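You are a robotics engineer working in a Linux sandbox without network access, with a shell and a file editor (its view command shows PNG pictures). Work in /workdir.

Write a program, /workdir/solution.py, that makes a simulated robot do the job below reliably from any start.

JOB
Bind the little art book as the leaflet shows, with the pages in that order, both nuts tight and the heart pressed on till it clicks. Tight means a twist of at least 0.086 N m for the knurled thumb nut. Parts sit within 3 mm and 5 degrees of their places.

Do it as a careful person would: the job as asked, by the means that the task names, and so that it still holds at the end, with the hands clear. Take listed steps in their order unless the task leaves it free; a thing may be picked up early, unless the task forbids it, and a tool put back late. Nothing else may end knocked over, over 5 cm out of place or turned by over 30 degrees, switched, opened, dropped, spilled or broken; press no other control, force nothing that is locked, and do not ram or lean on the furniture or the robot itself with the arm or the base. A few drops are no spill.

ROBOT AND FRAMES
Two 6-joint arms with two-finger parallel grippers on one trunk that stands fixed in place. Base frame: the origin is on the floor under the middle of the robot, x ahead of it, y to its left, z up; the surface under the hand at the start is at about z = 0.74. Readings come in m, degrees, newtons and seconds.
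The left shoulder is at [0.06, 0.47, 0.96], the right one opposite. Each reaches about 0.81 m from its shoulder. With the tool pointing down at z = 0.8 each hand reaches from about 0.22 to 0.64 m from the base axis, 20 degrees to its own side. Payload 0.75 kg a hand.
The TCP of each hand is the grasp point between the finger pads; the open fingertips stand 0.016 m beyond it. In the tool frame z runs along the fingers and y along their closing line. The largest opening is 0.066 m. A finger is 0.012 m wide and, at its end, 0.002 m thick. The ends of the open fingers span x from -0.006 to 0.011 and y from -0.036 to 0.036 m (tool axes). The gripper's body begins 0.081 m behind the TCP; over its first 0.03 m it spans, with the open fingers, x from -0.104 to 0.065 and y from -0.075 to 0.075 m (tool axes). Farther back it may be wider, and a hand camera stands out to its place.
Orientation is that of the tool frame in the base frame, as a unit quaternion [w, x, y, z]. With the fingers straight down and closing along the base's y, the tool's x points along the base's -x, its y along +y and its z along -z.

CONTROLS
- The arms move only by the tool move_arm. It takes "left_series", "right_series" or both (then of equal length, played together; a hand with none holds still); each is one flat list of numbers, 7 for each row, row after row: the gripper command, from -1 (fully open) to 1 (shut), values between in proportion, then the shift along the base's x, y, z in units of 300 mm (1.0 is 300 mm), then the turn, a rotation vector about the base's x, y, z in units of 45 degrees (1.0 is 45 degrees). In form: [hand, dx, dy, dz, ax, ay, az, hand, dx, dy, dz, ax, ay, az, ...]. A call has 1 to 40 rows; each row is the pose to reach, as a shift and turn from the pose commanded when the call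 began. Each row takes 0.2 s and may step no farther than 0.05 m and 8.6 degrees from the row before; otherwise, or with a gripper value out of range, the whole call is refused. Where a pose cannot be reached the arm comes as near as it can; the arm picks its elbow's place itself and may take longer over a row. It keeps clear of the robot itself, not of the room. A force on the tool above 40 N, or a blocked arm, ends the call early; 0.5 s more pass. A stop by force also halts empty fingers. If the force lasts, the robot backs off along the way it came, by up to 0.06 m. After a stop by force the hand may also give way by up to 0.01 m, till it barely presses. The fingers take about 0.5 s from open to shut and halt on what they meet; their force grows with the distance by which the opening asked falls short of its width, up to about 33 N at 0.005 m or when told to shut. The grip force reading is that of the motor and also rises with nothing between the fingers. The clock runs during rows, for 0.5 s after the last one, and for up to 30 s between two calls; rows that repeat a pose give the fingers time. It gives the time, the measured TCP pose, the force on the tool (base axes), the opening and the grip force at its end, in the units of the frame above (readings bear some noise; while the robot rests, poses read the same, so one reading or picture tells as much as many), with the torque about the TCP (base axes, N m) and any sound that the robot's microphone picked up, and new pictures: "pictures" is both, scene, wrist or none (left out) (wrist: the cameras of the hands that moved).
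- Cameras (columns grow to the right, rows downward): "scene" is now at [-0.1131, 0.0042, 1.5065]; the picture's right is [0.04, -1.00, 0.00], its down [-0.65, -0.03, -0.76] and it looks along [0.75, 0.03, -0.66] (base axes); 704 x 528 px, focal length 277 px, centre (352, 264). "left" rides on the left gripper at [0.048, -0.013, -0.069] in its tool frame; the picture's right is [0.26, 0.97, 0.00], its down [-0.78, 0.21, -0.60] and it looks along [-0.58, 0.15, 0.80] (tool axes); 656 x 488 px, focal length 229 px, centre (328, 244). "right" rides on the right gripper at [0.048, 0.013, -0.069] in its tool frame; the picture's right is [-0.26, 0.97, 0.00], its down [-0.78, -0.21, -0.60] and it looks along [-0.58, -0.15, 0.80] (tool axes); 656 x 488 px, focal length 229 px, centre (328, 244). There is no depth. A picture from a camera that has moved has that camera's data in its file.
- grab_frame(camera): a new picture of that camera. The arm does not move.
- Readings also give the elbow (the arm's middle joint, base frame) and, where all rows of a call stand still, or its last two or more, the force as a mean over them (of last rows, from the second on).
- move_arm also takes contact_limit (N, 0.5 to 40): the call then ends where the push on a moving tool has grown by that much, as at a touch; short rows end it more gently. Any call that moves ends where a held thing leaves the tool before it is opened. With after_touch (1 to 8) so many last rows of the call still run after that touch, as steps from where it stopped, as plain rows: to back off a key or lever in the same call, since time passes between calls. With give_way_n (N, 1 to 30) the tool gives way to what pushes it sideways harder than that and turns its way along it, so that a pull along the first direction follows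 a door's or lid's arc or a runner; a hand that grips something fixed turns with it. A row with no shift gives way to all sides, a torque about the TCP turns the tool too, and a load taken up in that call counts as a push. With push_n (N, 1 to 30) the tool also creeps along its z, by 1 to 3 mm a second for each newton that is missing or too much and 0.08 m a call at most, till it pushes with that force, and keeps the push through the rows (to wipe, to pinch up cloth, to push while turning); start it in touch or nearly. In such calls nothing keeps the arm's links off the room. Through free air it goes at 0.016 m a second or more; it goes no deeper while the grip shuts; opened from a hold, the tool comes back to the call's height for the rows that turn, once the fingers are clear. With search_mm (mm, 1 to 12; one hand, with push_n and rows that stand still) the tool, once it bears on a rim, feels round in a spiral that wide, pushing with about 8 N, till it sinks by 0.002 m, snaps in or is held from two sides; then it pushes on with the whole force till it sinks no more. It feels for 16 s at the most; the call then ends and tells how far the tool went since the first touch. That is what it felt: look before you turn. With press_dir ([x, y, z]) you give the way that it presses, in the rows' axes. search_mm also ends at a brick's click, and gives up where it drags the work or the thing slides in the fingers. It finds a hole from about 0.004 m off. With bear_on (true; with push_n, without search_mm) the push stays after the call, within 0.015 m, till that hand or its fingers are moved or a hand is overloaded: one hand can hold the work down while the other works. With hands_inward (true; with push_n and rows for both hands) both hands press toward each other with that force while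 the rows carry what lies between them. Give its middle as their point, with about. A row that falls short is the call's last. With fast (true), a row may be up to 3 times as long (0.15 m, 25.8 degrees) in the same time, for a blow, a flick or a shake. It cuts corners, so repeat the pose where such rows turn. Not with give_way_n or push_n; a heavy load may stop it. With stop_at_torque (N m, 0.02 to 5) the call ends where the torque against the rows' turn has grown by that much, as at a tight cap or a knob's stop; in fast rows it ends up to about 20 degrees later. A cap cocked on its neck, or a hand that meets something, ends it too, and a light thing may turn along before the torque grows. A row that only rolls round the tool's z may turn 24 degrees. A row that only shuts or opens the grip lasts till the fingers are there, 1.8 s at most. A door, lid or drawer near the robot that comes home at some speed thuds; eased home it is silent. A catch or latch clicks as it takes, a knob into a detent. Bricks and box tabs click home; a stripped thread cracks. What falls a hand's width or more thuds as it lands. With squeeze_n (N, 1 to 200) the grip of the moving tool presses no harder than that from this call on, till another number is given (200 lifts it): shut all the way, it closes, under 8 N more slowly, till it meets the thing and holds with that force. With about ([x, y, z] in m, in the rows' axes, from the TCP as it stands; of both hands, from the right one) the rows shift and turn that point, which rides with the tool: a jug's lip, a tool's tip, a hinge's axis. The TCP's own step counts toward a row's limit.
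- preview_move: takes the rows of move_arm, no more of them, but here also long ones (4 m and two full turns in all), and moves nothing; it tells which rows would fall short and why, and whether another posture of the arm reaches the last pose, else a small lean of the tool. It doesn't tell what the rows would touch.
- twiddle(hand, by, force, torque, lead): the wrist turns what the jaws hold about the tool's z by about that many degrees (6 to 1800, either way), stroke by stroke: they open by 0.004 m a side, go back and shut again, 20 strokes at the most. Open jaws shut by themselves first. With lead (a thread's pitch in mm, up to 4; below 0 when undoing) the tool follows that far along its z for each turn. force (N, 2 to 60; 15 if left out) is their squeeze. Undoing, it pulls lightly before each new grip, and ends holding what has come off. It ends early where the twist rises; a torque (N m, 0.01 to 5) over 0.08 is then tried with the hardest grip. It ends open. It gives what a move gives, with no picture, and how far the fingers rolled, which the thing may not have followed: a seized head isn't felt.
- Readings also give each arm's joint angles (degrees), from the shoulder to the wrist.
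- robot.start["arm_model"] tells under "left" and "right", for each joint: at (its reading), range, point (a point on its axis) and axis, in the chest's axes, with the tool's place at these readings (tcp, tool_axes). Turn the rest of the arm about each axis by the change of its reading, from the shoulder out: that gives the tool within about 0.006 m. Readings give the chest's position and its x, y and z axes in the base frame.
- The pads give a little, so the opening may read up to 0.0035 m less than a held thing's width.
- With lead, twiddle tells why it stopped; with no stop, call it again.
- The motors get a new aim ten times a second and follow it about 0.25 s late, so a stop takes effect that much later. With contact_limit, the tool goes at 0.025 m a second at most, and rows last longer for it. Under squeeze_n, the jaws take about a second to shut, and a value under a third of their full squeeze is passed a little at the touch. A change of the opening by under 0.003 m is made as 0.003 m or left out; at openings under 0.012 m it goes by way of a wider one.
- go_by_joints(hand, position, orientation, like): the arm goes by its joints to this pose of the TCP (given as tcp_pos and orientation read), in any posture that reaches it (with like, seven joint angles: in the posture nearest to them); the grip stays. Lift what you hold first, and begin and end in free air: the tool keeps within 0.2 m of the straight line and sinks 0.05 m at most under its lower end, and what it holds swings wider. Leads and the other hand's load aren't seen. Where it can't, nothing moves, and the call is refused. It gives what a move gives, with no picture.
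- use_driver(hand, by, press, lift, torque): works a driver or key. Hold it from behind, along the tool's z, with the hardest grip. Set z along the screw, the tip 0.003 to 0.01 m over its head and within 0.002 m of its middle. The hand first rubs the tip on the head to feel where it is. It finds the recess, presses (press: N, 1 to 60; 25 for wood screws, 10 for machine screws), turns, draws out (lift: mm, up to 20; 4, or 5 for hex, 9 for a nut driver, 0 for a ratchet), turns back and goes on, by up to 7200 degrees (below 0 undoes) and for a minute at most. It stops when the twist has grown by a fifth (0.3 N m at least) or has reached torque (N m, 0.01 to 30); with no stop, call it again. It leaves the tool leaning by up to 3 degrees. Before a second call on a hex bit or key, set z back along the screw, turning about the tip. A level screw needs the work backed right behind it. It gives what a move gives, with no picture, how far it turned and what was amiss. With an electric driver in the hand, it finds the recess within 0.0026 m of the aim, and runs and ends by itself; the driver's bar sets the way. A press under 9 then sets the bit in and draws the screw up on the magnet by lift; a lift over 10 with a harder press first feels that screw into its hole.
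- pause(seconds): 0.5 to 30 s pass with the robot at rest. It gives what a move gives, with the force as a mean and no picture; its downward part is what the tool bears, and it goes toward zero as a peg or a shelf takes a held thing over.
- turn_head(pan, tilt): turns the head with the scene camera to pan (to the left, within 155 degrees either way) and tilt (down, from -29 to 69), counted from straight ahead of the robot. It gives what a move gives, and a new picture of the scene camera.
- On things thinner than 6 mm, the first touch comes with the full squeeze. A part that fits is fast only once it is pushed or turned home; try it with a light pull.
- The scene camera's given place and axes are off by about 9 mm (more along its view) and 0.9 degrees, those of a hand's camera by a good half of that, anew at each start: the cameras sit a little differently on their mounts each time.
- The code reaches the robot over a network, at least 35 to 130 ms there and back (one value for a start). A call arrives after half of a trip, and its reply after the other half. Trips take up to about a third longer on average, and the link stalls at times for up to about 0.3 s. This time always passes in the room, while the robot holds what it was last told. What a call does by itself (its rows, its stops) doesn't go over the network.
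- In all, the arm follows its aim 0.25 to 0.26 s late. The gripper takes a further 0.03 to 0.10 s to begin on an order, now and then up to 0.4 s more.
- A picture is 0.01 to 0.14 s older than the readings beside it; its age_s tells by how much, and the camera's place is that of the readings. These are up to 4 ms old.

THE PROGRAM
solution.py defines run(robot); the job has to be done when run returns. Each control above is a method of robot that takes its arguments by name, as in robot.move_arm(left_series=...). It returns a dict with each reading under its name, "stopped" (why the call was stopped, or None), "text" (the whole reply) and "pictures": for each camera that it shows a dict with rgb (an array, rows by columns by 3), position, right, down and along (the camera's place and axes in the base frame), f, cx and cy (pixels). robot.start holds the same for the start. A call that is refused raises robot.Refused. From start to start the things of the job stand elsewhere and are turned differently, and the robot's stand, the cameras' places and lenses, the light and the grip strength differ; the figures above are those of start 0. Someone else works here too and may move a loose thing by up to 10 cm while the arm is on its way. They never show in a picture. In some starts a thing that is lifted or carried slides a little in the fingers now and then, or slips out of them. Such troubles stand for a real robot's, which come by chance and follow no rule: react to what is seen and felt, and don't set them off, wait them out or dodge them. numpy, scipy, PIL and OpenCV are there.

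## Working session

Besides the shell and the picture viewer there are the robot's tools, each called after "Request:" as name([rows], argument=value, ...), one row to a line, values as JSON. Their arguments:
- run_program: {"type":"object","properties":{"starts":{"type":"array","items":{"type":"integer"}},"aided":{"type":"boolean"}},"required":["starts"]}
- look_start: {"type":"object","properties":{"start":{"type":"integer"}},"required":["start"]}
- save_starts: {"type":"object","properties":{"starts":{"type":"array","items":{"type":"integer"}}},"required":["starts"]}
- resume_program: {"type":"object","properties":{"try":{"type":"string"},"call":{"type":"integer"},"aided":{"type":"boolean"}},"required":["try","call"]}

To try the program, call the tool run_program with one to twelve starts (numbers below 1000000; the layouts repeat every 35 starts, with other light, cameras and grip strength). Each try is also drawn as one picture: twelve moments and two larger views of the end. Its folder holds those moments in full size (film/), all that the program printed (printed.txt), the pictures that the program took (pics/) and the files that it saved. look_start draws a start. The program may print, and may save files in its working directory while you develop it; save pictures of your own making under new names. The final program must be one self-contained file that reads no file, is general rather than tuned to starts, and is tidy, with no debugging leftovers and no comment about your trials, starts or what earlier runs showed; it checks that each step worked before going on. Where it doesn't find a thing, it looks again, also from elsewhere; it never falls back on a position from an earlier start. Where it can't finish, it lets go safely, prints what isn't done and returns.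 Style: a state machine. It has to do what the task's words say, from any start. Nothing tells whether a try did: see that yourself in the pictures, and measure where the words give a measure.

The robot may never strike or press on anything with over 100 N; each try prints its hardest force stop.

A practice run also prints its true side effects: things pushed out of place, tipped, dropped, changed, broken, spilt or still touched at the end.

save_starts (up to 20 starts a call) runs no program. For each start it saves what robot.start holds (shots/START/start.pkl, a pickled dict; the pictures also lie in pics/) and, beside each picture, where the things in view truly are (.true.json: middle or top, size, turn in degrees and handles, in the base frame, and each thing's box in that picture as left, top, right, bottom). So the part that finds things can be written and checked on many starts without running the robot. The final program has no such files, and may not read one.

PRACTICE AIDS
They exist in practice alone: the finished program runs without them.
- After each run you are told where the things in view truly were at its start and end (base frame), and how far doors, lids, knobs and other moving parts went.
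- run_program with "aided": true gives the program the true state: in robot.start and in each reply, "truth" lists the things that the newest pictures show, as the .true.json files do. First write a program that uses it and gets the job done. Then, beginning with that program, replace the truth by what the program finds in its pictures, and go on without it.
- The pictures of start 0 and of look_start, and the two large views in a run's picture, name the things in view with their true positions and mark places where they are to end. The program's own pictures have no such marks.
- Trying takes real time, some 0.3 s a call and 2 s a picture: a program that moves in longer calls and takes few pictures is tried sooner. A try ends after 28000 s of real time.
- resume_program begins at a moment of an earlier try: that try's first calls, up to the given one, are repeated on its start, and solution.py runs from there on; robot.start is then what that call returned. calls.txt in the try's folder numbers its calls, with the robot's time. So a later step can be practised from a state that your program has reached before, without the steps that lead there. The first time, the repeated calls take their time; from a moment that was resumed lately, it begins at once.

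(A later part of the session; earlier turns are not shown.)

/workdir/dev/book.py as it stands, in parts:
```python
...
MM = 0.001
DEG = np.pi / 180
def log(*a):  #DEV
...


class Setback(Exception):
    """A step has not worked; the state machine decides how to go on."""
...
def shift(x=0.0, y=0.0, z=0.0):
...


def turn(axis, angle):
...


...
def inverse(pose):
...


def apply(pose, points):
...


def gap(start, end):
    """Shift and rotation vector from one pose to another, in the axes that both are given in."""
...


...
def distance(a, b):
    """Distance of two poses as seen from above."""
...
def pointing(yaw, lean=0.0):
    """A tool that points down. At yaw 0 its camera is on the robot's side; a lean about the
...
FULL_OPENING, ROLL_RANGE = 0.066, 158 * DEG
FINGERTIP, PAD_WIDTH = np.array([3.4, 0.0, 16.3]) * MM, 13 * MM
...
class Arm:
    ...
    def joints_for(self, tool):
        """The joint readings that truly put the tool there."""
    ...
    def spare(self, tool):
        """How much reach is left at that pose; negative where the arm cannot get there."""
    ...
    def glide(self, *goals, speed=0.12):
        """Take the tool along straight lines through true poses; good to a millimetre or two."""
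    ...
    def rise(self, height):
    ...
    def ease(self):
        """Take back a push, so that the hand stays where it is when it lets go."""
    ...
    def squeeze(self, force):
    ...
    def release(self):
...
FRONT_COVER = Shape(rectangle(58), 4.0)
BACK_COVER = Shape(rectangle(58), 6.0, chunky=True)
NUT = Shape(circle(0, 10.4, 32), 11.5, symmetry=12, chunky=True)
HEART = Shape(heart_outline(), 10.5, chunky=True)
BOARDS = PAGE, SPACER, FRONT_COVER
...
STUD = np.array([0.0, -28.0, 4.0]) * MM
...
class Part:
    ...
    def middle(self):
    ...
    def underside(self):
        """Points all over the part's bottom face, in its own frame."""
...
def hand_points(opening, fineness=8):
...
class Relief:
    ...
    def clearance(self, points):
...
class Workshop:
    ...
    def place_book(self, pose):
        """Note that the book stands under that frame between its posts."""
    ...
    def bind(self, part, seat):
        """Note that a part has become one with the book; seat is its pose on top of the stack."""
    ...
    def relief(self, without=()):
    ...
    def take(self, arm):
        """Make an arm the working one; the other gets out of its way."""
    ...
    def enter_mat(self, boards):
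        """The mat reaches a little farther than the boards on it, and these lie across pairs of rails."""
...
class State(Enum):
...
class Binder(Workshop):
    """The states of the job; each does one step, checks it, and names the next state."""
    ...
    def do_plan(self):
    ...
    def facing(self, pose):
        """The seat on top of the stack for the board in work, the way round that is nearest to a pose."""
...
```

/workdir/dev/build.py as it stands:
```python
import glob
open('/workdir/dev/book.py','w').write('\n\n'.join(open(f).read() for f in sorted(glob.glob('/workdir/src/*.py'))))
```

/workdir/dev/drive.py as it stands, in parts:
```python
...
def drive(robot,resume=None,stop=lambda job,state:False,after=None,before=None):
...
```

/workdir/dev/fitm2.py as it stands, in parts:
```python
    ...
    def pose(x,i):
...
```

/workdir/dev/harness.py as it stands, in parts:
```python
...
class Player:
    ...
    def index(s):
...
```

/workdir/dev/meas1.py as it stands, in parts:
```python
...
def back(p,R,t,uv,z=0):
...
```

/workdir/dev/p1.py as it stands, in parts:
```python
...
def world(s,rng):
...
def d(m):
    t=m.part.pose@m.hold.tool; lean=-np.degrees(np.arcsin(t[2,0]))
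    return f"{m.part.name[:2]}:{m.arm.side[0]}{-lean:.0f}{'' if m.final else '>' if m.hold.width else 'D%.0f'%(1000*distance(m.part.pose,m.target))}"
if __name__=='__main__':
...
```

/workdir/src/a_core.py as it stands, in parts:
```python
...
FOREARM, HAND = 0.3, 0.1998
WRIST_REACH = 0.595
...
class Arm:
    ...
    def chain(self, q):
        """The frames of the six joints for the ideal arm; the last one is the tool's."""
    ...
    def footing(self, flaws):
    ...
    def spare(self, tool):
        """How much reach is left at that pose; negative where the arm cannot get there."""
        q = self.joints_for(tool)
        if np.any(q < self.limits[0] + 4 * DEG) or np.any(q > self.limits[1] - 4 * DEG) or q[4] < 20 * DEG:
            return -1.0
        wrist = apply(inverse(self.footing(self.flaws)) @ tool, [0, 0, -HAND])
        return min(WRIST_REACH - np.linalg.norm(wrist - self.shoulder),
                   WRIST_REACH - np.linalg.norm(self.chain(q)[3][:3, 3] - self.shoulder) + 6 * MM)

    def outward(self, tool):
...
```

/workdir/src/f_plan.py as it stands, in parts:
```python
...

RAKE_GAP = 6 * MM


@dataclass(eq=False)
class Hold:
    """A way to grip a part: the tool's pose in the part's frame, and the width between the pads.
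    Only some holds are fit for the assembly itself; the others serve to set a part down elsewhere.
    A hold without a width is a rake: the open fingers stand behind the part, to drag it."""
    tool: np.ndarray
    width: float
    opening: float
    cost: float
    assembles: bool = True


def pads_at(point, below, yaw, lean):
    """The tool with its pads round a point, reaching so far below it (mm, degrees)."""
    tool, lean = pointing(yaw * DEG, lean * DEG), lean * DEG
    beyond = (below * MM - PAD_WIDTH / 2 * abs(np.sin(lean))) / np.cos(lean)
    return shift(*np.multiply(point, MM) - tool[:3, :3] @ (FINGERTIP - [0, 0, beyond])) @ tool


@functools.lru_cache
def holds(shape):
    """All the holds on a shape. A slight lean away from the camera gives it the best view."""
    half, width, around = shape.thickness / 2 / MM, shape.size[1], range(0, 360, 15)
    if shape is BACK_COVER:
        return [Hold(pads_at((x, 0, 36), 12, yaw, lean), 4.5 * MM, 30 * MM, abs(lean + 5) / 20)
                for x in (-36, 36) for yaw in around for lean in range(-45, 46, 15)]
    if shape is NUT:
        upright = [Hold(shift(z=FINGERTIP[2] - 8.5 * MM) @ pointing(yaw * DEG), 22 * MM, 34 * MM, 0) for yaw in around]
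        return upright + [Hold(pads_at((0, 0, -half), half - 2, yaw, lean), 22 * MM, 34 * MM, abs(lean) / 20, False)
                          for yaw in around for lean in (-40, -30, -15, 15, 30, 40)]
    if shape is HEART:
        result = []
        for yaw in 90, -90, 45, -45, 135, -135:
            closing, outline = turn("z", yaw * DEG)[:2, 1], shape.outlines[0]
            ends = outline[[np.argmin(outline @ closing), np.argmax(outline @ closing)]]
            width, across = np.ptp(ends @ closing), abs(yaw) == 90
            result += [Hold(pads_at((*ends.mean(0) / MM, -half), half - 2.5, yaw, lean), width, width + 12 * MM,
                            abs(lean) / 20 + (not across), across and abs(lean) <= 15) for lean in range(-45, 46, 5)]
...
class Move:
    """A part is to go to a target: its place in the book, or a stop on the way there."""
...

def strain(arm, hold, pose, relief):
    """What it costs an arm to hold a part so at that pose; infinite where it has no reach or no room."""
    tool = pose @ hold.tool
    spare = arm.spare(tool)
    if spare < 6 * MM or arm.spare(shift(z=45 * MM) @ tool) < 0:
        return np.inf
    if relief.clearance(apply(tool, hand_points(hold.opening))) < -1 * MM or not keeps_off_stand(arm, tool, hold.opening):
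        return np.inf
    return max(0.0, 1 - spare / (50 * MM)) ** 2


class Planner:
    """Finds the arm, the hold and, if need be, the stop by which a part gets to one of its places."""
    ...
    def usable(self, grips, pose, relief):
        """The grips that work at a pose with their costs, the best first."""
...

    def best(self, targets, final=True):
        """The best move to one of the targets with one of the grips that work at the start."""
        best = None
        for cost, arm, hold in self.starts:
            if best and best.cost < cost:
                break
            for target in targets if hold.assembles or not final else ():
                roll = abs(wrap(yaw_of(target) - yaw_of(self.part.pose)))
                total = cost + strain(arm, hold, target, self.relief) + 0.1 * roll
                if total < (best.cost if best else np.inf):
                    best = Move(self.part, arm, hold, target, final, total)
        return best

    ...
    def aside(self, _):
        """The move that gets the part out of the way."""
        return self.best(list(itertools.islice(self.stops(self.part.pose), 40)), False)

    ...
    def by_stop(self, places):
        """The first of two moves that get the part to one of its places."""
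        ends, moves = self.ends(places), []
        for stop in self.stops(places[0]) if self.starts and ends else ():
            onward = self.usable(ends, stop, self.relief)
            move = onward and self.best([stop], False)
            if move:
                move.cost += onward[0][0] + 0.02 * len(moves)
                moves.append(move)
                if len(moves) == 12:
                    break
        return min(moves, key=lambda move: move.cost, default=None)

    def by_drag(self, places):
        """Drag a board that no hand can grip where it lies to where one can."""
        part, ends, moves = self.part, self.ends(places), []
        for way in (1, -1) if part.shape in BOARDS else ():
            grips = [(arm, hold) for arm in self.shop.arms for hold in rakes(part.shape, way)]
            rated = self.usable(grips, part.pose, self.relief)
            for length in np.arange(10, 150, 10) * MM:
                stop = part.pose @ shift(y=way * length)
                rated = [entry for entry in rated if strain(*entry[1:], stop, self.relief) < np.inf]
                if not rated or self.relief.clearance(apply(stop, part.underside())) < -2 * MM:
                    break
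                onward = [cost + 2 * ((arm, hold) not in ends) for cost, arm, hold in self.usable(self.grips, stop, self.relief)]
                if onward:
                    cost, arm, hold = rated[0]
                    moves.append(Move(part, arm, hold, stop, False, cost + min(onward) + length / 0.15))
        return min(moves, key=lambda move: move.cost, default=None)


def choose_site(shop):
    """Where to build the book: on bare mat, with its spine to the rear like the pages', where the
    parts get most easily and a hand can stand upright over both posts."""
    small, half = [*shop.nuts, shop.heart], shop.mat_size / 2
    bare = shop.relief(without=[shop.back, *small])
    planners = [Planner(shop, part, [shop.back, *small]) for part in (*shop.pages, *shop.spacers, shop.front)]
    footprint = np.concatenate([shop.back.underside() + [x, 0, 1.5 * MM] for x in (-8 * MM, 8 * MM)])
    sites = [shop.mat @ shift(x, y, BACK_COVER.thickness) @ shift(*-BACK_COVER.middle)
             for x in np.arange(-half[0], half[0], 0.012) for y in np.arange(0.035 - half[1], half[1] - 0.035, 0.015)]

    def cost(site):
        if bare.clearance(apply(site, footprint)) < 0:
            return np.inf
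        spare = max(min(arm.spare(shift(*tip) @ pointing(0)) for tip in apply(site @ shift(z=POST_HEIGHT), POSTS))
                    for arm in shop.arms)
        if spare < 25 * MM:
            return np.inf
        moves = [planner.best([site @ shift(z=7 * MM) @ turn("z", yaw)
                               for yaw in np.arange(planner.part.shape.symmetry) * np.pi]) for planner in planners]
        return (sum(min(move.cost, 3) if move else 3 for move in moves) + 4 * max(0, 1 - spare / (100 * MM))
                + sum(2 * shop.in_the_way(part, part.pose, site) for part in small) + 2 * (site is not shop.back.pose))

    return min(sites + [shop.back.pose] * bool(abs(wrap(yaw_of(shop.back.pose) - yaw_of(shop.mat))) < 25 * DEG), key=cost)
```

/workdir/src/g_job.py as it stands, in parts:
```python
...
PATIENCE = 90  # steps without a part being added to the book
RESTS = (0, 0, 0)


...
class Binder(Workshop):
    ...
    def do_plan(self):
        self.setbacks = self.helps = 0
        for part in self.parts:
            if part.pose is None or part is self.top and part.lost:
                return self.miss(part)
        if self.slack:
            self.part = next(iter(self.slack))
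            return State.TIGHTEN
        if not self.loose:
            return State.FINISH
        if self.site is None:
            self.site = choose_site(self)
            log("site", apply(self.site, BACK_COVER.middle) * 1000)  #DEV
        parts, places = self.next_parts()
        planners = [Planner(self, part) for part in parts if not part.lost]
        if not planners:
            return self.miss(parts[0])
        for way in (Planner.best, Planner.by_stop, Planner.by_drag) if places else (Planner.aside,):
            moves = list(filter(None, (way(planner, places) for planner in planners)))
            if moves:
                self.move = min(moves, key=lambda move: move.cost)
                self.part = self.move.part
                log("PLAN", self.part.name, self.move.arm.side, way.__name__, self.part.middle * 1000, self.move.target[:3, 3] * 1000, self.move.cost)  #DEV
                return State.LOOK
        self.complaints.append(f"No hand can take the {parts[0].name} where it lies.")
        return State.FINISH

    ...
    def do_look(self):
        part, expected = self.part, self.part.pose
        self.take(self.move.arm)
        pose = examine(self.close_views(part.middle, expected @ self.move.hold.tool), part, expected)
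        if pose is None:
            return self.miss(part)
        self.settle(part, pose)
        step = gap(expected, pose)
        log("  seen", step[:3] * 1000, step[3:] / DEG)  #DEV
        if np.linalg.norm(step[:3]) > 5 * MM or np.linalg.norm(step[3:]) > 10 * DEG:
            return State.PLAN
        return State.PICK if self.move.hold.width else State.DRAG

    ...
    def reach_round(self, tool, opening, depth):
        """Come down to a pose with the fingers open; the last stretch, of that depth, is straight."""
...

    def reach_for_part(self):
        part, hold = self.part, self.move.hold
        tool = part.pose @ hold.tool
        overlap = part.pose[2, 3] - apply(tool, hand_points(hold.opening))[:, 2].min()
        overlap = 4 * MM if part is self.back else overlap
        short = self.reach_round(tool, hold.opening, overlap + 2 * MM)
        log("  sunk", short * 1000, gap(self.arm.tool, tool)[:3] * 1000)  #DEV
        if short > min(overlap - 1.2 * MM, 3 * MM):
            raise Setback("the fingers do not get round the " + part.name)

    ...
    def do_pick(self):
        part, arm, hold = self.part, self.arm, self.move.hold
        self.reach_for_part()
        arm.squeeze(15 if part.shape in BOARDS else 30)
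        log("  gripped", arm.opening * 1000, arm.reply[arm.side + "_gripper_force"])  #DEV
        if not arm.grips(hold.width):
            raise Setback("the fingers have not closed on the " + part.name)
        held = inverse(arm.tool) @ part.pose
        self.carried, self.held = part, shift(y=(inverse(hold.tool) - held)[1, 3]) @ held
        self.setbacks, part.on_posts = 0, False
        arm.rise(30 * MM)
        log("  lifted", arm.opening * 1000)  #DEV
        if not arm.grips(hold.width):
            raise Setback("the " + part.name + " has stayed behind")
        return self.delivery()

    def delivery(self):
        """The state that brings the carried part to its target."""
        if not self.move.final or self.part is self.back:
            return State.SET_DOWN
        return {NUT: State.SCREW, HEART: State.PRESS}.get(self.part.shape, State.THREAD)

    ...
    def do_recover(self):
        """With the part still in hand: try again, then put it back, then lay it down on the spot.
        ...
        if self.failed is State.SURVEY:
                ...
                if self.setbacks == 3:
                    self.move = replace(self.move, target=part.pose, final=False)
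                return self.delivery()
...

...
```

```bash
cd /workdir && python3 - <<'E'
def sub(f,a,b):
    s=open(f).read(); assert s.count(a)==1,(f,a,s.count(a)); open(f,'w').write(s.replace(a,b))
f='src/f_plan.py'
s=open(f).read()
a=s.index('@functools.lru_cache\ndef rakes'); b=s.index('@dataclass\nclass Move')
s=s[:a]+'''@functools.lru_cache
def rakes(shape, way):
    """The rakes that drag a board in one direction of its y axis. Spread fingers keep it straight;
    shut ones, at the middle of its edge, can lean any way and so reach farther."""
    edge, result = shape.middle[1] - way * shape.size[1] / 2, []
    stances = [(yaw, lean, FULL_OPENING) for yaw in (90, -90) for lean in range(-45, 46, 5)]
    stances += [(yaw, lean, 0.0) for yaw in range(0, 360, 15) for lean in range(30, 56, 5)]
    for (yaw, lean, opening), reach in itertools.product(stances, (1.5, 0)):
        tool = pads_at((0, 0, -shape.thickness / MM), reach, yaw, lean)
        points = apply(tool, hand_points(opening, 60))
        x, y, _ = max(points[points[:, 2] < 0], key=lambda point: way * point[1])
        result.append(Hold(shift(0 if opening else -x, edge - y - way * RAKE_GAP) @ tool, 0.0, opening,
                           abs(lean) / 30 + 2 * (not opening) + 2 * (not reach), False))
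    return result


'''+s[b:]
open(f,'w').write(s)
sub(f,'''                    cost, arm, hold = rated[0]
''','''                    cost, arm, hold = rated[0]
                    stop = stop if hold.opening else part.pose @ shift(y=way * min(length, 45 * MM))
''')
E
python3 dev/build.py; python3 dev/p1.py 0 4 8 17 18 19; python3 - <<'E'
import sys; sys.path.insert(0,'/workdir/dev')
from p1 import *
w=world(0,np.random.default_rng(0)); arm=w.arms[1]
for lean in (30,40,45,50,55):
    for r in np.arange(.6,.85,.005):
        t=pads_at((0,0,751.5),0,35,lean); t=shift(*(arm.shoulder[:2]+r*np.array([np.cos(35*DEG),np.sin(35*DEG)])))@t
        if arm.spare(t)<.006 or arm.spare(shift(z=.045)@t)<0: 
            if r>.66: break
    print(lean,r.round(3),(arm.joints_for(t)/DEG).round(),arm.spare(t),apply(t,hand_points(0.))[-500:,2].min())
E
```

```text
0 [636. -75.] nu:l-0> ba:l30 bl:l20 sp:r35 pu:l20 sp:r35 pi:r35 sp:r35 or:l20 sp:r40 ye:r35 sp:r40 gr:l20 sp:r25D40 sp:r40 re:l20 sp:r-40D80 sp:r40 ['No hand can take the front cover where it lies.'] 4 7s
4 [314. 335.] ba:l-0 bl:l20 sp:l20 pu:l20 sp:l20 pi:l20 sp:l20 or:l20 sp:l20 ye:l20 sp:l30 gr:l20 sp:r30> sp:l20 re:l20 sp:r-35D45 sp:r30> sp:l20 fr:l20 nu:l-0 nu:l-0 he:l-0 [] 0 10s
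8 [350. 105.] ba:l15 bl:l20 sp:r25 pu:l20 sp:r25 pi:r25 sp:r25 or:l20 sp:r25 ye:l20 sp:r25 gr:l20 sp:r25 re:l20 sp:r30 fr:r-50D45 fr:r30 nu:l-0 nu:l-0 he:l-0 [] 0 7s
17 [329. 285.] ba:l-0 bl:l20 sp:l20 pu:l20 sp:l20 pi:l20 sp:l25 or:l20 sp:l35 ye:l20 sp:r20> sp:l20 gr:l20 sp:r20> sp:l20 re:l20 sp:r30> sp:l20 fr:l25 nu:l-0 nu:l-0 he:l-0 [] 0 12s
18 [318. 165.] ba:l-0 bl:l20 sp:l20 pu:l20 sp:l25 pi:l20 sp:l30 or:l20 sp:r40 ye:l20 sp:r40 gr:l20 sp:r40 re:l20 sp:r45 fr:l25 nu:l-0 nu:l-0 he:l-0 [] 0 7s
19 [329. 160.] nu:l-0> ba:l-0 bl:l20 sp:l20 pu:l20 sp:l25 pi:l20 sp:l35 or:l20 sp:r40 ye:l20 sp:r40 gr:l20 sp:r40 re:l20 sp:r40 fr:l30 nu:l-0 nu:l-0 he:l-0 [] 0 7s
30 0.695 [35. 67. 39. -0. 44. -0.] -1.0 0.8005181193655194
40 0.665 [35. 53. 71. -0. 16.  0.] -1.0 0.7828083223146017
45 0.665 [35. 52. 76. -0.  7.  0.] -1.0 0.7735617315730203
50 0.665 [  35.   52.   80. -180.    2.  180.] -1.0 0.7641472377329305
55 0.665 [  35.   52.   84. -180.   11.  180.] -1.0 0.7546364907770822
```

```bash
cd /workdir && python3 - <<'E'
f='src/f_plan.py'
s=open(f).read()
a=s.index('    def by_drag('); b=s.index('def choose_site')
s=s[:a]+'''    def by_drag(self, places):
        """Drag a board that no hand can grip where it lies toward where one can."""
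        part, ends, moves = self.part, self.ends(places), []
        for way in (1, -1) if part.shape in BOARDS else ():
            stops = [part.pose @ shift(y=way * length) for length in np.arange(10, 180, 10) * MM]
            stops = list(itertools.takewhile(lambda stop: self.relief.clearance(apply(stop, part.underside())) > -2 * MM, stops))
            goals = [(cost + 2 * ((arm, hold) not in ends) + k / 15, k + 1) for k, stop in enumerate(stops)
                     for cost, arm, hold in self.usable(self.grips, stop, self.relief)]
            if not goals:
                continue
            onward, count = min(goals)
            grips = [(arm, hold) for arm in self.shop.arms for hold in rakes(part.shape, way)]
            for cost, arm, hold in self.usable(grips, part.pose, self.relief):
                for k, stop in enumerate(stops[:count if hold.opening else min(count, 5)]):
                    if strain(arm, hold, stop, self.relief) == np.inf:
                        break
                    moves.append(Move(part, arm, hold, stop, False, cost + onward + 2 * np.sqrt(count - k - 1)))
        return min(moves, key=lambda move: move.cost, default=None)


'''+s[b:]
open(f,'w').write(s)
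E
python3 dev/build.py; python3 dev/p1.py 0 4 6 7 8 11 15; python3 - <<'E'
import sys; sys.path.insert(0,'/workdir/dev')
import p1,book; book.log=lambda *a:None
from p1 import *
for dx,dy in ((0,.03),(0,.06),(.01,.075),(-.02,.1),(0,.15),(0,.25)):
    w=world(0,np.random.default_rng(0)); out=[]
    for p in w.parts: p.pose=shift(dx,dy)@p.pose
    w.furniture=Binder(w.robot).furniture; w.enter_mat(w.pages+w.spacers)
    for k in range(60):
        if w.do_plan() is State.FINISH: break
        m=w.move; out.append(d(m)); p=m.part
        if not m.final or p is w.back: p.pose=m.target
        elif p.shape in BOARDS: w.place_book(w.back.pose); w.bind(p,w.facing(m.target))
        else: w.bind(p,inverse(w.stack_top)@m.target)
    print(dx,dy,' '.join(out),w.complaints)
E
```

```text
0 [636. -75.] nu:l-0> ba:l30 bl:l20 sp:r35 pu:l20 sp:r35 pi:r35 sp:r35 or:l20 sp:r40 ye:r35 sp:r40 gr:l20 sp:r25D40 sp:r40 re:l20 sp:r-40D80 sp:r40 ['No hand can take the front cover where it lies.'] 4 5s
4 [314. 335.] ba:l-0 bl:l20 sp:l20 pu:l20 sp:l20 pi:l20 sp:l20 or:l20 sp:l20 ye:l20 sp:l30 gr:l20 sp:r30> sp:l20 re:l20 sp:r-35D50 sp:l-45> sp:l20 fr:l20 nu:l-0 nu:l-0 he:l-0 [] 0 8s
6 [356.  62.] nu:l-0> ba:l-0 bl:l20 sp:r20 pu:l20 sp:r20 pi:r20 sp:r20 or:l20 sp:r20 ye:r20 sp:r20 gr:l20 sp:r20 re:l20 sp:r30 fr:r-45D70 fr:r20 nu:l-0 nu:l30> nu:l-0 he:l-0 [] 0 8s
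7 [375. 269.] bl:l20 sp:l20 pu:l20 sp:l20 pi:l20 sp:l20 or:l20 sp:l30 ye:l20 sp:r20> sp:l20 gr:l20 sp:l-45> sp:l20 re:l20 sp:r-5D30 sp:l20 fr:l20 nu:l-0 nu:l-0 he:l-0 [] 0 10s
8 [350. 105.] ba:l15 bl:l20 sp:r25 pu:l20 sp:r25 pi:r25 sp:r25 or:l20 sp:r25 ye:l20 sp:r25 gr:l20 sp:r25 re:l20 sp:r30 fr:r-50D50 fr:r30 nu:l-0 nu:l-0 he:l-0 [] 0 7s
11 [271. 101.] nu:l-0> ba:l-0 bl:l20 sp:r20 pu:l20 sp:r20 pi:r20 sp:r20 or:l20 sp:r20 ye:r20 sp:r20 gr:l20 sp:r20 re:l20 sp:r-5D20 sp:r20 fr:r20 nu:l-0 nu:l-15> nu:l-0 he:l-0 [] 0 9s
15 [270. 106.] ba:l-0 bl:l20 sp:r20 pu:l20 sp:r20 pi:l20 sp:r20 or:l20 sp:r20 ye:l20 sp:r20 gr:l20 sp:r20 re:l20 sp:r5D30 sp:r20 fr:r20 nu:l-0 nu:l-0 he:l-0 [] 0 8s
0 0.03 ba:l15 bl:l20 sp:r35 pu:l20 sp:r35 pi:r35 sp:r35 or:l20 sp:r35 ye:l25 sp:r35 gr:l20 sp:r30D50 sp:r35 re:l20 sp:r-45D90 sp:r35 ['No hand can take the front cover where it lies.']
0 0.06 ba:l15 bl:l20 sp:r-0D130 sp:l30 pu:l20 sp:r-0D170 sp:l30 pi:r35> pi:l40 sp:r25> sp:l30 or:l20 sp:r25> sp:l30 ye:l20 sp:r20> sp:l20 gr:l20 sp:r35D70 sp:r20> sp:l20 re:l20 sp:r-45D10 sp:r-45D110 sp:r20> sp:l20 ['No hand can take the front cover where it lies.']
0.01 0.075 ba:l15 bl:l20 sp:r-0D110 sp:l30 pu:l20 sp:r-0D160 sp:l30 pi:l-45D30 pi:l30 sp:r30> sp:l30 or:l20 sp:r30> sp:l30 ye:l20 sp:r25> sp:l20 gr:l20 sp:r-45D90 sp:r20> sp:l20 re:l20 ['No hand can take the spacer where it lies.']
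-0.02 0.1 ba:l15 bl:l20 sp:l35 pu:l20 sp:l-45> sp:l20 pi:l25 sp:r30> sp:l20 or:l20 sp:r30> sp:l20 ye:l20 sp:r20> sp:l20 gr:l20 sp:r35D70 sp:r20> sp:l20 re:l20 sp:r-45D30 sp:r-45D90 sp:r20> sp:l20 ['No hand can take the front cover where it lies.']
0 0.15 ba:l15 bl:l20 sp:l25 pu:l20 sp:l35 pi:l20 sp:r20> sp:l30 or:l20 sp:r20> sp:l30 ye:l20 sp:r-45D170 sp:l25 gr:l20 sp:r-50D50 sp:r-45D170 sp:l25 re:l20 ['No hand can take the spacer where it lies.']
0 0.25 ba:l15 bl:l20 sp:l20 pu:l20 sp:l20 pi:l20 sp:l20 or:l20 sp:l30 ye:l20 sp:l-40D50 sp:l30 gr:l20 ['No hand can take the spacer where it lies.']
```

```bash
cd /workdir && python3 - <<'E'
import sys; sys.path.insert(0,'/workdir/dev')
from p1 import *
w=world(0,np.random.default_rng(0)); arm=w.arms[1]
print((arm.limits/DEG).round())
for lean in (35,40,45,50,55):
    ok=[]
    for r in np.arange(.6,.8,.005):
        t=pads_at((0,0,751.5),0,35,lean); t=shift(*(arm.shoulder[:2]+r*np.array([np.cos(35*DEG),np.sin(35*DEG)])))@t
        if arm.spare(t)>=.006 and arm.spare(shift(z=.045)@t)>=0: ok.append(round(r*1000))
    r=.73; t=pads_at((0,0,751.5),0,35,lean); t=shift(*(arm.shoulder[:2]+r*np.array([np.cos(35*DEG),np.sin(35*DEG)])))@t
    print(lean,ok[:1],ok[-4:],(arm.joints_for(t)/DEG).round())
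for way in (1,-1):
  h=[h for h in rakes(FRONT_COVER,way) if h.opening==0]
  print(way,sorted([(round(arm.spare(w.front.pose@x.tool)*1000),round(x.cost,2)) for x in h])[-5:])
E
```

```text
[[-175. -104.    2. -175. -105. -175.]
 [ 175.   70.  178.  175.  126.  175.]]
35 [640] [690, 695, 700, 705] [35. 81. 11.  0. 53. -0.]
40 [685] [700, 705, 710, 715] [35. 70. 37.  0. 34. -0.]
45 [725] [725, 730] [35. 66. 47.  0. 22. -0.]
50 [] [] [35. 64. 54.  0. 12. -0.]
55 [] [] [35. 63. 60.  0.  3. -0.]
1 [(64, 3.67), (72, 3.67), (72, 5.67), (80, 5.83), (81, 3.83)]
-1 [(-1000, 5.83), (-1000, 5.83), (-1000, 5.83), (-1000, 5.83), (-1000, 5.83)]
```

```bash
cd /workdir && python3 - <<'E'
def sub(f,a,b):
    s=open(f).read(); assert s.count(a)==1,(f,a,s.count(a)); open(f,'w').write(s.replace(a,b))
f='src/a_core.py'
sub(f,'''        if np.any(q < self.limits[0] + 4 * DEG) or np.any(q > self.limits[1] - 4 * DEG) or q[4] < 20 * DEG:
            return -1.0
        wrist = apply(inverse(self.footing(self.flaws)) @ tool, [0, 0, -HAND])
        return min(WRIST_REACH - np.linalg.norm(wrist - self.shoulder),
                   WRIST_REACH - np.linalg.norm(self.chain(q)[3][:3, 3] - self.shoulder) + 6 * MM)
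''','''        margins = np.minimum(q - self.limits[0], self.limits[1] - q)
        if np.delete(margins, 1).min() < 4 * DEG:
            return -1.0
        wrist = apply(inverse(self.footing(self.flaws)) @ tool, [0, 0, -HAND])
        return min(WRIST_REACH - np.linalg.norm(wrist - self.shoulder),
                   WRIST_REACH - np.linalg.norm(self.chain(q)[3][:3, 3] - self.shoulder) + 6 * MM,
                   0.3 * (margins[1] - 0.7 * DEG), 0.2 * (q[4] - 9 * DEG))
''')
E
python3 dev/build.py; python3 dev/p1.py 0 4 6 8 17; python3 - <<'E'
import sys; sys.path.insert(0,'/workdir/dev')
import p1,book; book.log=lambda *a:None
from p1 import *
for dx,dy in ((0,.02),(0,.04)):
    w=world(0,np.random.default_rng(0)); out=[]
    for p in w.parts: p.pose=shift(dx,dy)@p.pose
    w.furniture=Binder(w.robot).furniture; w.enter_mat(w.pages+w.spacers)
    for k in range(60):
        if w.do_plan() is State.FINISH: break
        m=w.move; out.append(d(m)); p=m.part
        if not m.final or p is w.back: p.pose=m.target
        elif p.shape in BOARDS: w.place_book(w.back.pose); w.bind(p,w.facing(m.target))
        else: w.bind(p,inverse(w.stack_top)@m.target)
    print(dx,dy,' '.join(out[14:]),w.complaints)
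E
```

```text
0 [636. -75.] nu:l-0> ba:l30 bl:l20 sp:r35 pu:l20 sp:r35 pi:r35 sp:r35 or:l20 sp:r40 ye:r35 sp:r40 gr:l20 sp:r25D40 sp:r40 re:l20 sp:r-40D80 sp:r40 ['No hand can take the front cover where it lies.'] 4 6s
4 [329. 335.] ba:l-0 bl:l20 sp:l20 pu:l20 sp:l20 pi:l20 sp:l20 or:l20 sp:l20 ye:l20 sp:l30 gr:l20 sp:l-45> sp:l20 re:l20 sp:r-40D50 sp:l-40> sp:l20 fr:l20 nu:l-0 nu:l-0 he:l-0 [] 0 8s
6 [356.  62.] nu:l-0> ba:l-0 bl:l20 sp:r20 pu:l20 sp:r20 pi:r20 sp:r20 or:l20 sp:r20 ye:r20 sp:r20 gr:l20 sp:r20 re:l20 sp:r25 fr:r40 nu:l-0 nu:l30> nu:l-0 he:l-0 [] 0 8s
8 [350. 105.] ba:l15 bl:l20 sp:r25 pu:l20 sp:r25 pi:r25 sp:r25 or:l20 sp:r25 ye:l20 sp:r25 gr:l20 sp:r25 re:l20 sp:r30 fr:r-45D50 fr:r30 nu:l-0 nu:l-0 he:l-0 [] 0 10s
17 [329. 285.] ba:l-0 bl:l20 sp:l20 pu:l20 sp:l20 pi:l20 sp:l25 or:l20 sp:l35 ye:l20 sp:r20> sp:l20 gr:l20 sp:r20> sp:l20 re:l20 sp:r30> sp:l20 fr:l25 nu:l-0 nu:l-0 he:l-0 [] 0 14s
0 0.02 re:l20 sp:r-45D90 sp:r35 ['No hand can take the front cover where it lies.']
0 0.04 re:l20 sp:r-45D100 sp:r35 ['No hand can take the front cover where it lies.']
```

```bash
cd /workdir && python3 - <<'E'
import sys; sys.path.insert(0,'/workdir/dev')
from p1 import *
w=world(0,np.random.default_rng(0)); arm=w.arms[1]
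rel=w.relief(without=w.parts)
h=[h for h in rakes(FRONT_COVER,-1) if h.opening==0]
for x in sorted(h,key=lambda x:-arm.spare(w.front.pose@x.tool))[:8]:
    t=w.front.pose@x.tool
    print(round(arm.spare(t)*1000,1),round(arm.spare(shift(z=.045)@t)*1000),round(x.cost,2),(arm.joints_for(t)/DEG).round(),round(rel.clearance(apply(t,hand_points(0.)))*1000,1),(apply(t,FINGERTIP)*1000).round())
E
```

```text
9.6 20 5.67 [33. 67. 46. -6. 17.  7.] 7.1 [681. -71. 758.]
3.5 17 3.67 [33. 69. 44. -5. 17.  6.] 5.6 [685. -71. 756.]
-0.1 14 5.67 [ 29.  69.  42.  34.  23. -43.] 7.1 [680. -69. 758.]
-2.7 8 5.5 [33. 70. 39. -3. 27.  5.] 7.1 [680. -71. 758.]
-2.7 12 5.67 [ 37.  70.  41. -39.  26.  50.] 7.1 [682. -74. 758.]
-7.6 10 3.67 [ 29.  71.  40.  33.  24. -41.] 5.6 [684. -68. 756.]
-8.5 10 3.67 [ 37.  71.  39. -37.  27.  48.] 5.6 [685. -75. 756.]
-10.1 5 3.5 [33. 71. 36. -3. 28.  4.] 5.6 [684. -71. 756.]
```

```bash
cd /workdir && python3 - <<'E'
def sub(f,a,b):
    s=open(f).read(); assert s.count(a)==1,(f,a,s.count(a)); open(f,'w').write(s.replace(a,b))
f='src/f_plan.py'
s=open(f).read()
a=s.index('RAKE_GAP = '); b=s.index('def strain(')
s=s[:a]+'''RAKE_GAP = 6 * MM


@dataclass(eq=False)
class Hold:
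    """A way to take a part: the tool's pose in the part's frame, the width between the pads, the
    opening before they close, and how far the fingertips overlap what they take. Only some holds
    are fit for the assembly itself. One without a width is a rake: the fingers stand behind the part."""
    tool: np.ndarray
    width: float
    opening: float
    depth: float
    cost: float
    assembles: bool = False


def pads_at(point, below, yaw, lean):
    """The tool with its pads round a point, reaching so far below it (mm, degrees)."""
    tool, lean = pointing(yaw * DEG, lean * DEG), lean * DEG
    beyond = (below * MM - PAD_WIDTH / 2 * abs(np.sin(lean))) / np.cos(lean)
    return shift(*np.multiply(point, MM) - tool[:3, :3] @ (FINGERTIP - [0, 0, beyond])) @ tool


@functools.lru_cache
def holds(shape):
    """All the holds for lifting a shape. A slight lean away from the camera gives it the best view."""
    half, width, around = shape.thickness / 2 / MM, shape.size[1], range(0, 360, 15)
    if shape is BACK_COVER:
        return [Hold(pads_at((x, 0, 36), 12, yaw, lean), 4.5 * MM, 30 * MM, 4 * MM, abs(lean + 5) / 20, True)
                for x in (-36, 36) for yaw in around for lean in range(-45, 46, 15)]
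    if shape is NUT:
        upright = [Hold(shift(z=FINGERTIP[2] - 8.5 * MM) @ pointing(yaw * DEG), 22 * MM, 34 * MM, 8.5 * MM, 0, True)
                   for yaw in around]
        return upright + [Hold(pads_at((0, 0, -half), half - 2, yaw, lean), 22 * MM, 34 * MM, 9 * MM, abs(lean) / 20)
                          for yaw in around for lean in (-40, -30, -15, 15, 30, 40)]
    if shape is HEART:
        result = []
        for yaw in 90, -90, 45, -45, 135, -135:
            closing, outline = turn("z", yaw * DEG)[:2, 1], shape.outlines[0]
            ends = outline[[np.argmin(outline @ closing), np.argmax(outline @ closing)]]
            width, across = np.ptp(ends @ closing), abs(yaw) == 90
            result += [Hold(pads_at((*ends.mean(0) / MM, -half), half - 2.5, yaw, lean), width, width + 12 * MM, 8 * MM,
                            abs(lean) / 20 + (not across), across and abs(lean) <= 15) for lean in range(-45, 46, 5)]
        return result
    return [Hold(pads_at((0, shape.middle[1] / MM, -half), half + reach, yaw, lean), width, min(width + 10 * MM, FULL_OPENING),
                 shape.thickness + reach * MM, abs(lean - best) / 20 + extra, lean <= 10)
            for yaw in (0, 180) for lean in range(-45, 46, 5) for reach, best, extra in ((2, -20, 0), (0.7, 0, 3))]


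@functools.lru_cache
def drags(shape, way):
    """The holds for dragging a board in one direction of its y axis. Spread fingers keep it straight.
    Shut ones at the middle of its edge, or a pinch on its stud, can lean any way and so reach farther."""
    edge, result = shape.middle[1] - way * shape.size[1] / 2, []
    slanted = [(yaw, lean) for yaw in range(0, 360, 15) for lean in range(25, 51, 5)]
    rakes = [(yaw, lean, FULL_OPENING) for yaw in (90, -90) for lean in range(-45, 46, 5)]
    for (yaw, lean, opening), reach in itertools.product(rakes + [(*slant, 0.0) for slant in slanted], (1.5, 0)):
        tool = pads_at((0, 0, -shape.thickness / MM), reach, yaw, lean)
        points = apply(tool, hand_points(opening, 60))
        x, y, _ = max(points[points[:, 2] < 0], key=lambda point: way * point[1])
        result.append(Hold(shift(0 if opening else -x, edge - y - way * RAKE_GAP) @ tool, 0.0, opening,
                           shape.thickness + reach * MM, abs(lean) / 30 + 2 * (not opening) + 2 * (not reach)))
    for yaw, lean in slanted if shape is FRONT_COVER else ():
        tool = shift(*STUD[:2], -1 * MM) @ pointing(yaw * DEG, lean * DEG) @ shift(*-FINGERTIP - [PAD_WIDTH / 2, 0, 0])
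        result.append(Hold(tool, 4 * MM, 18 * MM, STUD[2] + 1 * MM, lean / 30 + 0.5))
    return result


class Way(Enum):
    """How a move ends: in the book, set down somewhere, or dragged there."""
    BIND = auto()
    SET_DOWN = auto()
    DRAG = auto()


@dataclass
class Move:
    part: Part
    arm: Arm
    hold: Hold
    target: np.ndarray
    way: Way
    cost: float


'''+s[b:]
s=s.replace('def best(self, targets, final=True):','def best(self, targets, way=Way.BIND):').replace('if hold.assembles or not final else','if hold.assembles or way is not Way.BIND else').replace('hold, target, final, total)','hold, target, way, total)').replace('40)), False)','40)), Way.SET_DOWN)').replace('self.best([stop], False)','self.best([stop], Way.SET_DOWN)').replace('stop, False, cost + onward','stop, Way.DRAG, cost + onward').replace('rakes(part.shape, way)','drags(part.shape, way)')
open(f,'w').write(s)
f='src/g_job.py'
sub(f,'return State.PICK if self.move.hold.width else State.DRAG','return State.DRAG if self.move.way is Way.DRAG else State.PICK')
sub(f,'if not self.move.final or self.part is self.back:','if self.move.way is Way.SET_DOWN or self.part is self.back:')
sub(f,'target=part.pose, final=False)','target=part.pose, way=Way.SET_DOWN)')
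s=open(f).read()
a=s.index('    def reach_for_part'); b=s.index('        held = inverse(arm.tool) @ part.pose')
s=s[:a]+'''    def take_hold(self):
        part, arm, hold = self.part, self.arm, self.move.hold
        short = self.reach_round(part.pose @ hold.tool, hold.opening, hold.depth + 2 * MM)
        log("  sunk", short * 1000, gap(arm.tool, part.pose @ hold.tool)[:3] * 1000)  #DEV
        if short > min(hold.depth - 1.2 * MM, 3 * MM):
            raise Setback("the fingers do not get round the " + part.name)
        if hold.width:
            arm.ease()
            arm.squeeze(15 if part.shape in BOARDS else 30)
            log("  gripped", arm.opening * 1000, arm.reply[arm.side + "_gripper_force"])  #DEV
            if not arm.grips(hold.width):
                raise Setback("the fingers have not closed on the " + part.name)

    def do_drag(self):
        part, arm, pinched = self.part, self.arm, self.move.hold.width > 0
        self.take_hold()
        way = gap(part.pose, self.move.target)[:3] * [1, 1, 0]
        part.pose, end = shift(*way) @ part.pose, shift(*way) @ arm.tool
        if pinched:
            arm.glide(end, speed=0.04)
            arm.release()
        else:
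            arm.glide(shift(*way / np.linalg.norm(way) * RAKE_GAP) @ end, end, speed=0.04)
        arm.rise(30 * MM)
        return State.PLAN

    def do_pick(self):
        part, arm, hold = self.part, self.arm, self.move.hold
        self.take_hold()
'''+s[b:]
s=s.replace('for way in (Planner.best, Planner.by_stop, Planner.by_drag) if places else (Planner.aside,):','for means in (Planner.best, Planner.by_stop, Planner.by_drag) if places else (Planner.aside,):').replace('(way(planner, places) for','(means(planner, places) for').replace('way.__name__','means.__name__').replace('RESTS = (0, 0, 0)\n','')
open(f,'w').write(s)
s=open('dev/p1.py').read()
s=s.replace("{'' if m.final else '>' if m.hold.width else 'D%.0f'%(1000*distance(m.part.pose,m.target))}","{'' if m.way is Way.BIND else '>' if m.way is Way.SET_DOWN else 'D%.0f/%.0f'%(1000*distance(m.part.pose,m.target),m.hold.opening*1000)}").replace('not m.final or','m.way is not Way.BIND or')
open('dev/p1.py','w').write(s)
E
python3 dev/build.py; python3 dev/p1.py 0 4 8; python3 - <<'E'
import sys; sys.path.insert(0,'/workdir/dev')
import p1,book; book.log=lambda *a:None
from p1 import *
for dx,dy in ((0,.02),(0,.06)):
    w=world(0,np.random.default_rng(0)); out=[]
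    for p in w.parts: p.pose=shift(dx,dy)@p.pose
    w.furniture=Binder(w.robot).furniture; w.enter_mat(w.pages+w.spacers)
    for k in range(60):
        if w.do_plan() is State.FINISH: break
        m=w.move; out.append(d(m)); p=m.part
        if m.way is not Way.BIND or p is w.back: p.pose=m.target
        elif p.shape in BOARDS: w.place_book(w.back.pose); w.bind(p,w.facing(m.target))
        else: w.bind(p,inverse(w.stack_top)@m.target)
    print(dx,dy,' '.join(out[14:]),w.complaints)
E
```

```text
0 [636. -75.] nu:l-0> ba:l30 bl:l20 sp:r35 pu:l20 sp:r35 pi:r35 sp:r35 or:l20 sp:r40 ye:r35 sp:r40 gr:l20 sp:r25D40/66 sp:r40 re:l20 sp:r-40D80/66 sp:r40 ['No hand can take the front cover where it lies.'] 4 6s
4 [329. 335.] ba:l-0 bl:l20 sp:l20 pu:l20 sp:l20 pi:l20 sp:l20 or:l20 sp:l20 ye:l20 sp:l30 gr:l20 sp:l-45> sp:l20 re:l20 sp:r-40D50/0 sp:l-40> sp:l20 fr:l20 nu:l-0 nu:l-0 he:l-0 [] 0 8s
8 [350. 105.] ba:l15 bl:l20 sp:r25 pu:l20 sp:r25 pi:r25 sp:r25 or:l20 sp:r25 ye:l20 sp:r25 gr:l20 sp:r25 re:l20 sp:r30 fr:r-35D90/18 fr:r25 nu:l-0 nu:l-0 he:l-0 [] 0 10s
0 0.02 re:l20 sp:r-45D90/66 sp:r35 ['No hand can take the front cover where it lies.']
0 0.06 sp:r20> sp:l20 gr:l20 sp:r35D70/66 sp:r20> sp:l20 re:l20 sp:r-45D120/66 sp:r20> sp:l20 ['No hand can take the front cover where it lies.']
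```

```bash
cd /workdir && python3 - <<'E'
import sys; sys.path.insert(0,'/workdir/dev')
from p1 import *
w=world(0,np.random.default_rng(0)); arm=w.arms[1]
rel=w.relief(without=w.parts)
h=[h for h in drags(FRONT_COVER,-1) if h.width]
for x in sorted(h,key=lambda x:-arm.spare(w.front.pose@x.tool))[:4]:
    t=w.front.pose@x.tool
    print(round(arm.spare(t)*1000,1),round(arm.spare(shift(z=.045)@t)*1000),round(x.cost,2),(arm.joints_for(t)/DEG).round(),round(rel.clearance(apply(t,hand_points(0.018)))*1000,1),(apply(t,FINGERTIP)*1000).round())
for p in w.pages+w.spacers: p.pose=shift(5,0,0)@p.pose
pl=Planner(w,w.front)
for L in range(10,180,20):
    st=w.front.pose@shift(y=-L*MM); print(L,round(pl.relief.clearance(apply(st,w.front.underside()))*1000,1),len(pl.usable(pl.grips,st,pl.relief)))
E
```

```text
42.4 50 2.17 [ 40.  59.  62. -61.  21.  75.] 10.1 [632. -74. 761.]
38.6 41 2.17 [ 28.  62.  58.  60.  29. -79.] 10.1 [630. -71. 761.]
37.5 39 2.0 [ 40.  60.  57. -41.  25.  56.] 10.1 [632. -74. 761.]
35.6 46 2.0 [ 32.  59.  60.  32.  19. -40.] 10.1 [631. -72. 761.]
10 -3.5 0
30 -3.5 0
50 -0.0 1
70 -0.0 14
90 -0.0 22
110 -0.0 29
130 -0.0 34
150 -0.0 40
170 -0.0 54
```

```bash
cd /workdir && python3 - <<'E'
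def sub(f,a,b):
    s=open(f).read(); assert s.count(a)==1,(f,a,s.count(a)); open(f,'w').write(s.replace(a,b))
f='src/f_plan.py'
sub(f,'''        part, ends, moves = self.part, self.ends(places), []
        for way in''','''        part, ends, moves = self.part, self.ends(places), []
        large = self.shop.relief(without=[part, *self.shop.nuts, self.shop.heart])
        for way in''')
sub(f,'lambda stop: self.relief.clearance(apply(stop, part.underside())) > -2 * MM','lambda stop: large.clearance(apply(stop, part.underside())) > -2 * MM')
E
python3 dev/build.py; python3 dev/p1.py 0
cat > solution.py <<'E'
import sys; sys.path.insert(0,'/workdir/dev')
from drive import *
def run(robot):
    drive(robot)
E
```

```text
0 [419.  92.] nu:l-0> ba:l30 bl:l20 sp:r35 pu:l20 sp:r35 pi:r35 sp:r35 or:l20 sp:r40 ye:r35 sp:r40 gr:l20 sp:r25D40/66 sp:r40 re:l20 sp:r-40D80/66 sp:r40 fr:r-40D100/18 fr:r35 nu:l-0 nu:l-30> nu:l-0 he:r-45> he:l10 [] 0 14s
```

Request:
run_program(starts=[0], aided=true)

```text
start 0: the program ran to its end; ended at 673 s after 531 calls; force stops 0; side effects: none; picture: runs/033_start0/film.png
truly, at the start (base frame, m): back cover middle [0.631, 0.186, 0.777], turned -95.0 degrees; painted page middle [0.528, 0.272, 0.756], turned -87.0 degrees; spacer strip middle [0.401, -0.226, 0.755], turned -89.0 degrees; painted page middle [0.424, 0.415, 0.756], turned -91.0 degrees; spacer strip middle [0.447, -0.225, 0.755], turned -89.0 degrees; painted page middle [0.536, -0.078, 0.756], turned -87.0 degrees; spacer strip middle [0.493, -0.224, 0.755], turned -89.0 degrees; painted page middle [0.624, 0.42, 0.756], turned -91.0 degrees; spacer strip middle [0.539, -0.223, 0.755], turned -89.0 degrees; painted page middle [0.436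, -0.08, 0.756], turned -87.0 degrees; spacer strip middle [0.585, -0.221, 0.755], turned -89.0 degrees; painted page middle [0.428, 0.27, 0.756], turned -91.0 degrees; spacer strip middle [0.631, -0.22, 0.755], turned -89.0 degrees; painted page middle [0.524, 0.417, 0.756], turned -87.0 degrees; spacer strip middle [0.677, -0.219, 0.755], turned -89.0 degrees; front cover middle [0.636, -0.075, 0.757], turned -89.0 degrees
truly, at the end (base frame, m): back cover middle [0.415, 0.08, 0.777], turned -88.0 degrees; painted page middle [0.522, 0.272, 0.756], turned -87.0 degrees; spacer strip middle [0.401, -0.226, 0.755], turned -89.0 degrees; painted page middle [0.424, 0.415, 0.756], turned -91.0 degrees; spacer strip middle [0.447, -0.225, 0.755], turned -89.0 degrees; painted page middle [0.536, -0.078, 0.756], turned -87.0 degrees; spacer strip middle [0.493, -0.224, 0.755], turned -89.0 degrees; painted page middle [0.624, 0.42, 0.756], turned -91.0 degrees; spacer strip middle [0.539, -0.223, 0.755], turned -89.0 degrees; painted page middle [0.436, -0.08, 0.756], turned -87.0 degrees; spacer strip middle [0.585, -0.221, 0.755], turned -89.0 degrees; painted page middle [0.428, 0.27, 0.756], turned -91.0 degrees; spacer strip middle [0.631, -0.22, 0.755], turned -89.0 degrees; painted page middle [0.524, 0.417, 0.756], turned -87.0 degrees; spacer strip middle [0.677, -0.219, 0.755], turned -89.0 degrees; front cover middle [0.636, -0.075, 0.757], turned -89.0 degrees
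Not done: blue page, purple page, pink page, orange page, yellow page, green page, red page, spacer, spacer, spacer, spacer, spacer, spacer, spacer, front cover, nut, nut, heart.
```

```bash
cd /workdir; grep -v "  home \|examine" runs/033_start0/notes.txt | cut -c1-150 | head -70; grep -c SETBACK runs/033_start0/notes.txt; tail -5 runs/033_start0/notes.txt
```

```text
calibrated 36 14626 0.41
lost []
@ 78 LOCATE 76
@ 84 SEARCH 82
  searched 0.12 4 []
@ 96 LOCATE 89
@ 101 SEARCH 91
  searched 0.12 4 []
@ 113 LOCATE 100
@ 118 SEARCH 103
  searched 0.12 4 []
@ 130 LOCATE 109
@ 135 SEARCH 111
  searched 0.12 4 []
@ 147 LOCATE 118
  located [-0.64  0.22  0.16] [-0.35 -0.49 -0.01]
@ 152 PLAN 120
site [406.67  84.32 752.  ]
PLAN nut left aside [451.78  34.06 757.66] [464.34 166.99 757.5 ] 0.9
@ 152 LOOK 122
  seen [ 0.17 -0.09  0.07] [1.4  1.64 0.02]
@ 157 PICK 125
    homed left 2.8 [0.65 0.2  1.51] [0.21 0.1  0.11]
  sunk -0.11 [-0.21 -0.76  0.11]
  gripped 19.5 33.0
  lifted 19.5
@ 168 SET_DOWN 130
  in hand 9 0.53 [0.05 0.25 0.02] [ 0. -0. -0.]
    homed left 2.7 [ 0.54 -0.41  0.78] [0.17 0.07 0.16]
  set down 0.81
@ 182 PLAN 138
PLAN heart left aside [395.87  69.66 757.04] [465.55 124.6  756.5 ] 0.01
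@ 182 LOOK 138
  seen [-0.03  0.16 -0.2 ] [-3.63  1.97 -0.56]
@ 187 PICK 142
    homed left 2.3 [0.75 0.06 0.84] [-0.04 -0.24  0.23]
  sunk -0.75 [ 0.42 -0.58  0.75]
  gripped 28.8 33.0
  lifted 28.8
@ 199 SET_DOWN 146
  in hand 18 0.82 [ 0.26  0.1  -1.08] [ 0.39  0.   -0.51]
    homed left 2.6 [ 0.73 -0.2   2.06] [ 0.06 -0.02  0.  ]
  set down 0.43
@ 209 PLAN 151
PLAN back cover left best [622.81 190.7  751.55] [426.66  84.89 752.  ] 1.05
@ 209 LOOK 151
  seen [0.47 0.26 0.18] [ 0.13 -0.13  0.16]
@ 213 PICK 156
    homed left 5.5 [ 0.96 -0.03  3.16] [0.28 0.63 0.27]
  sunk 0.82 [ 0.89 -0.39 -0.82]
  gripped 4.0 33.4
  lifted 4.0
@ 227 SET_DOWN 160
    homed left 1.6 [-0.01  0.02 -0.21] [ 0.02 -0.16  0.23]
  set down 0.19
@ 239 LOCATE 172
  located [ 0.06 -0.4  -0.25] [0.12 0.26 0.1 ]
@ 245 PLAN 179
PLAN blue page left best [519.81 277.15 755.5 ] [426.74  84.48 757.25] 0.0
@ 245 LOOK 179
  seen [-0.24 -0.19 -0.09] [-0.12 -0.16  0.02]
@ 250 PICK 181
    homed left 1.6 [-0.28  0.49 -0.24] [0.25 0.05 0.13]
  sunk 0.09 [ 0.91 -0.67 -0.09]
  gripped 57.1 12.8
  lifted 57.1
@ 260 THREAD 185
  in hand 70 0.95 [-0.2  -0.01  0.07] [ 0.05 -0.06 -0.6 ]
SETBACK THREAD Setback('the posts cannot be seen past the hand') 
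@ 261 RECOVER 186
18
      home 0.25 [ 0.02  0.47 -0.72]
    homed left 1.5 [0.36 0.5  0.19] [ 0.1  -0.15  0.  ]
  set down 0.43
@ 530 SEARCH 335
@ 531 DONE 337
```

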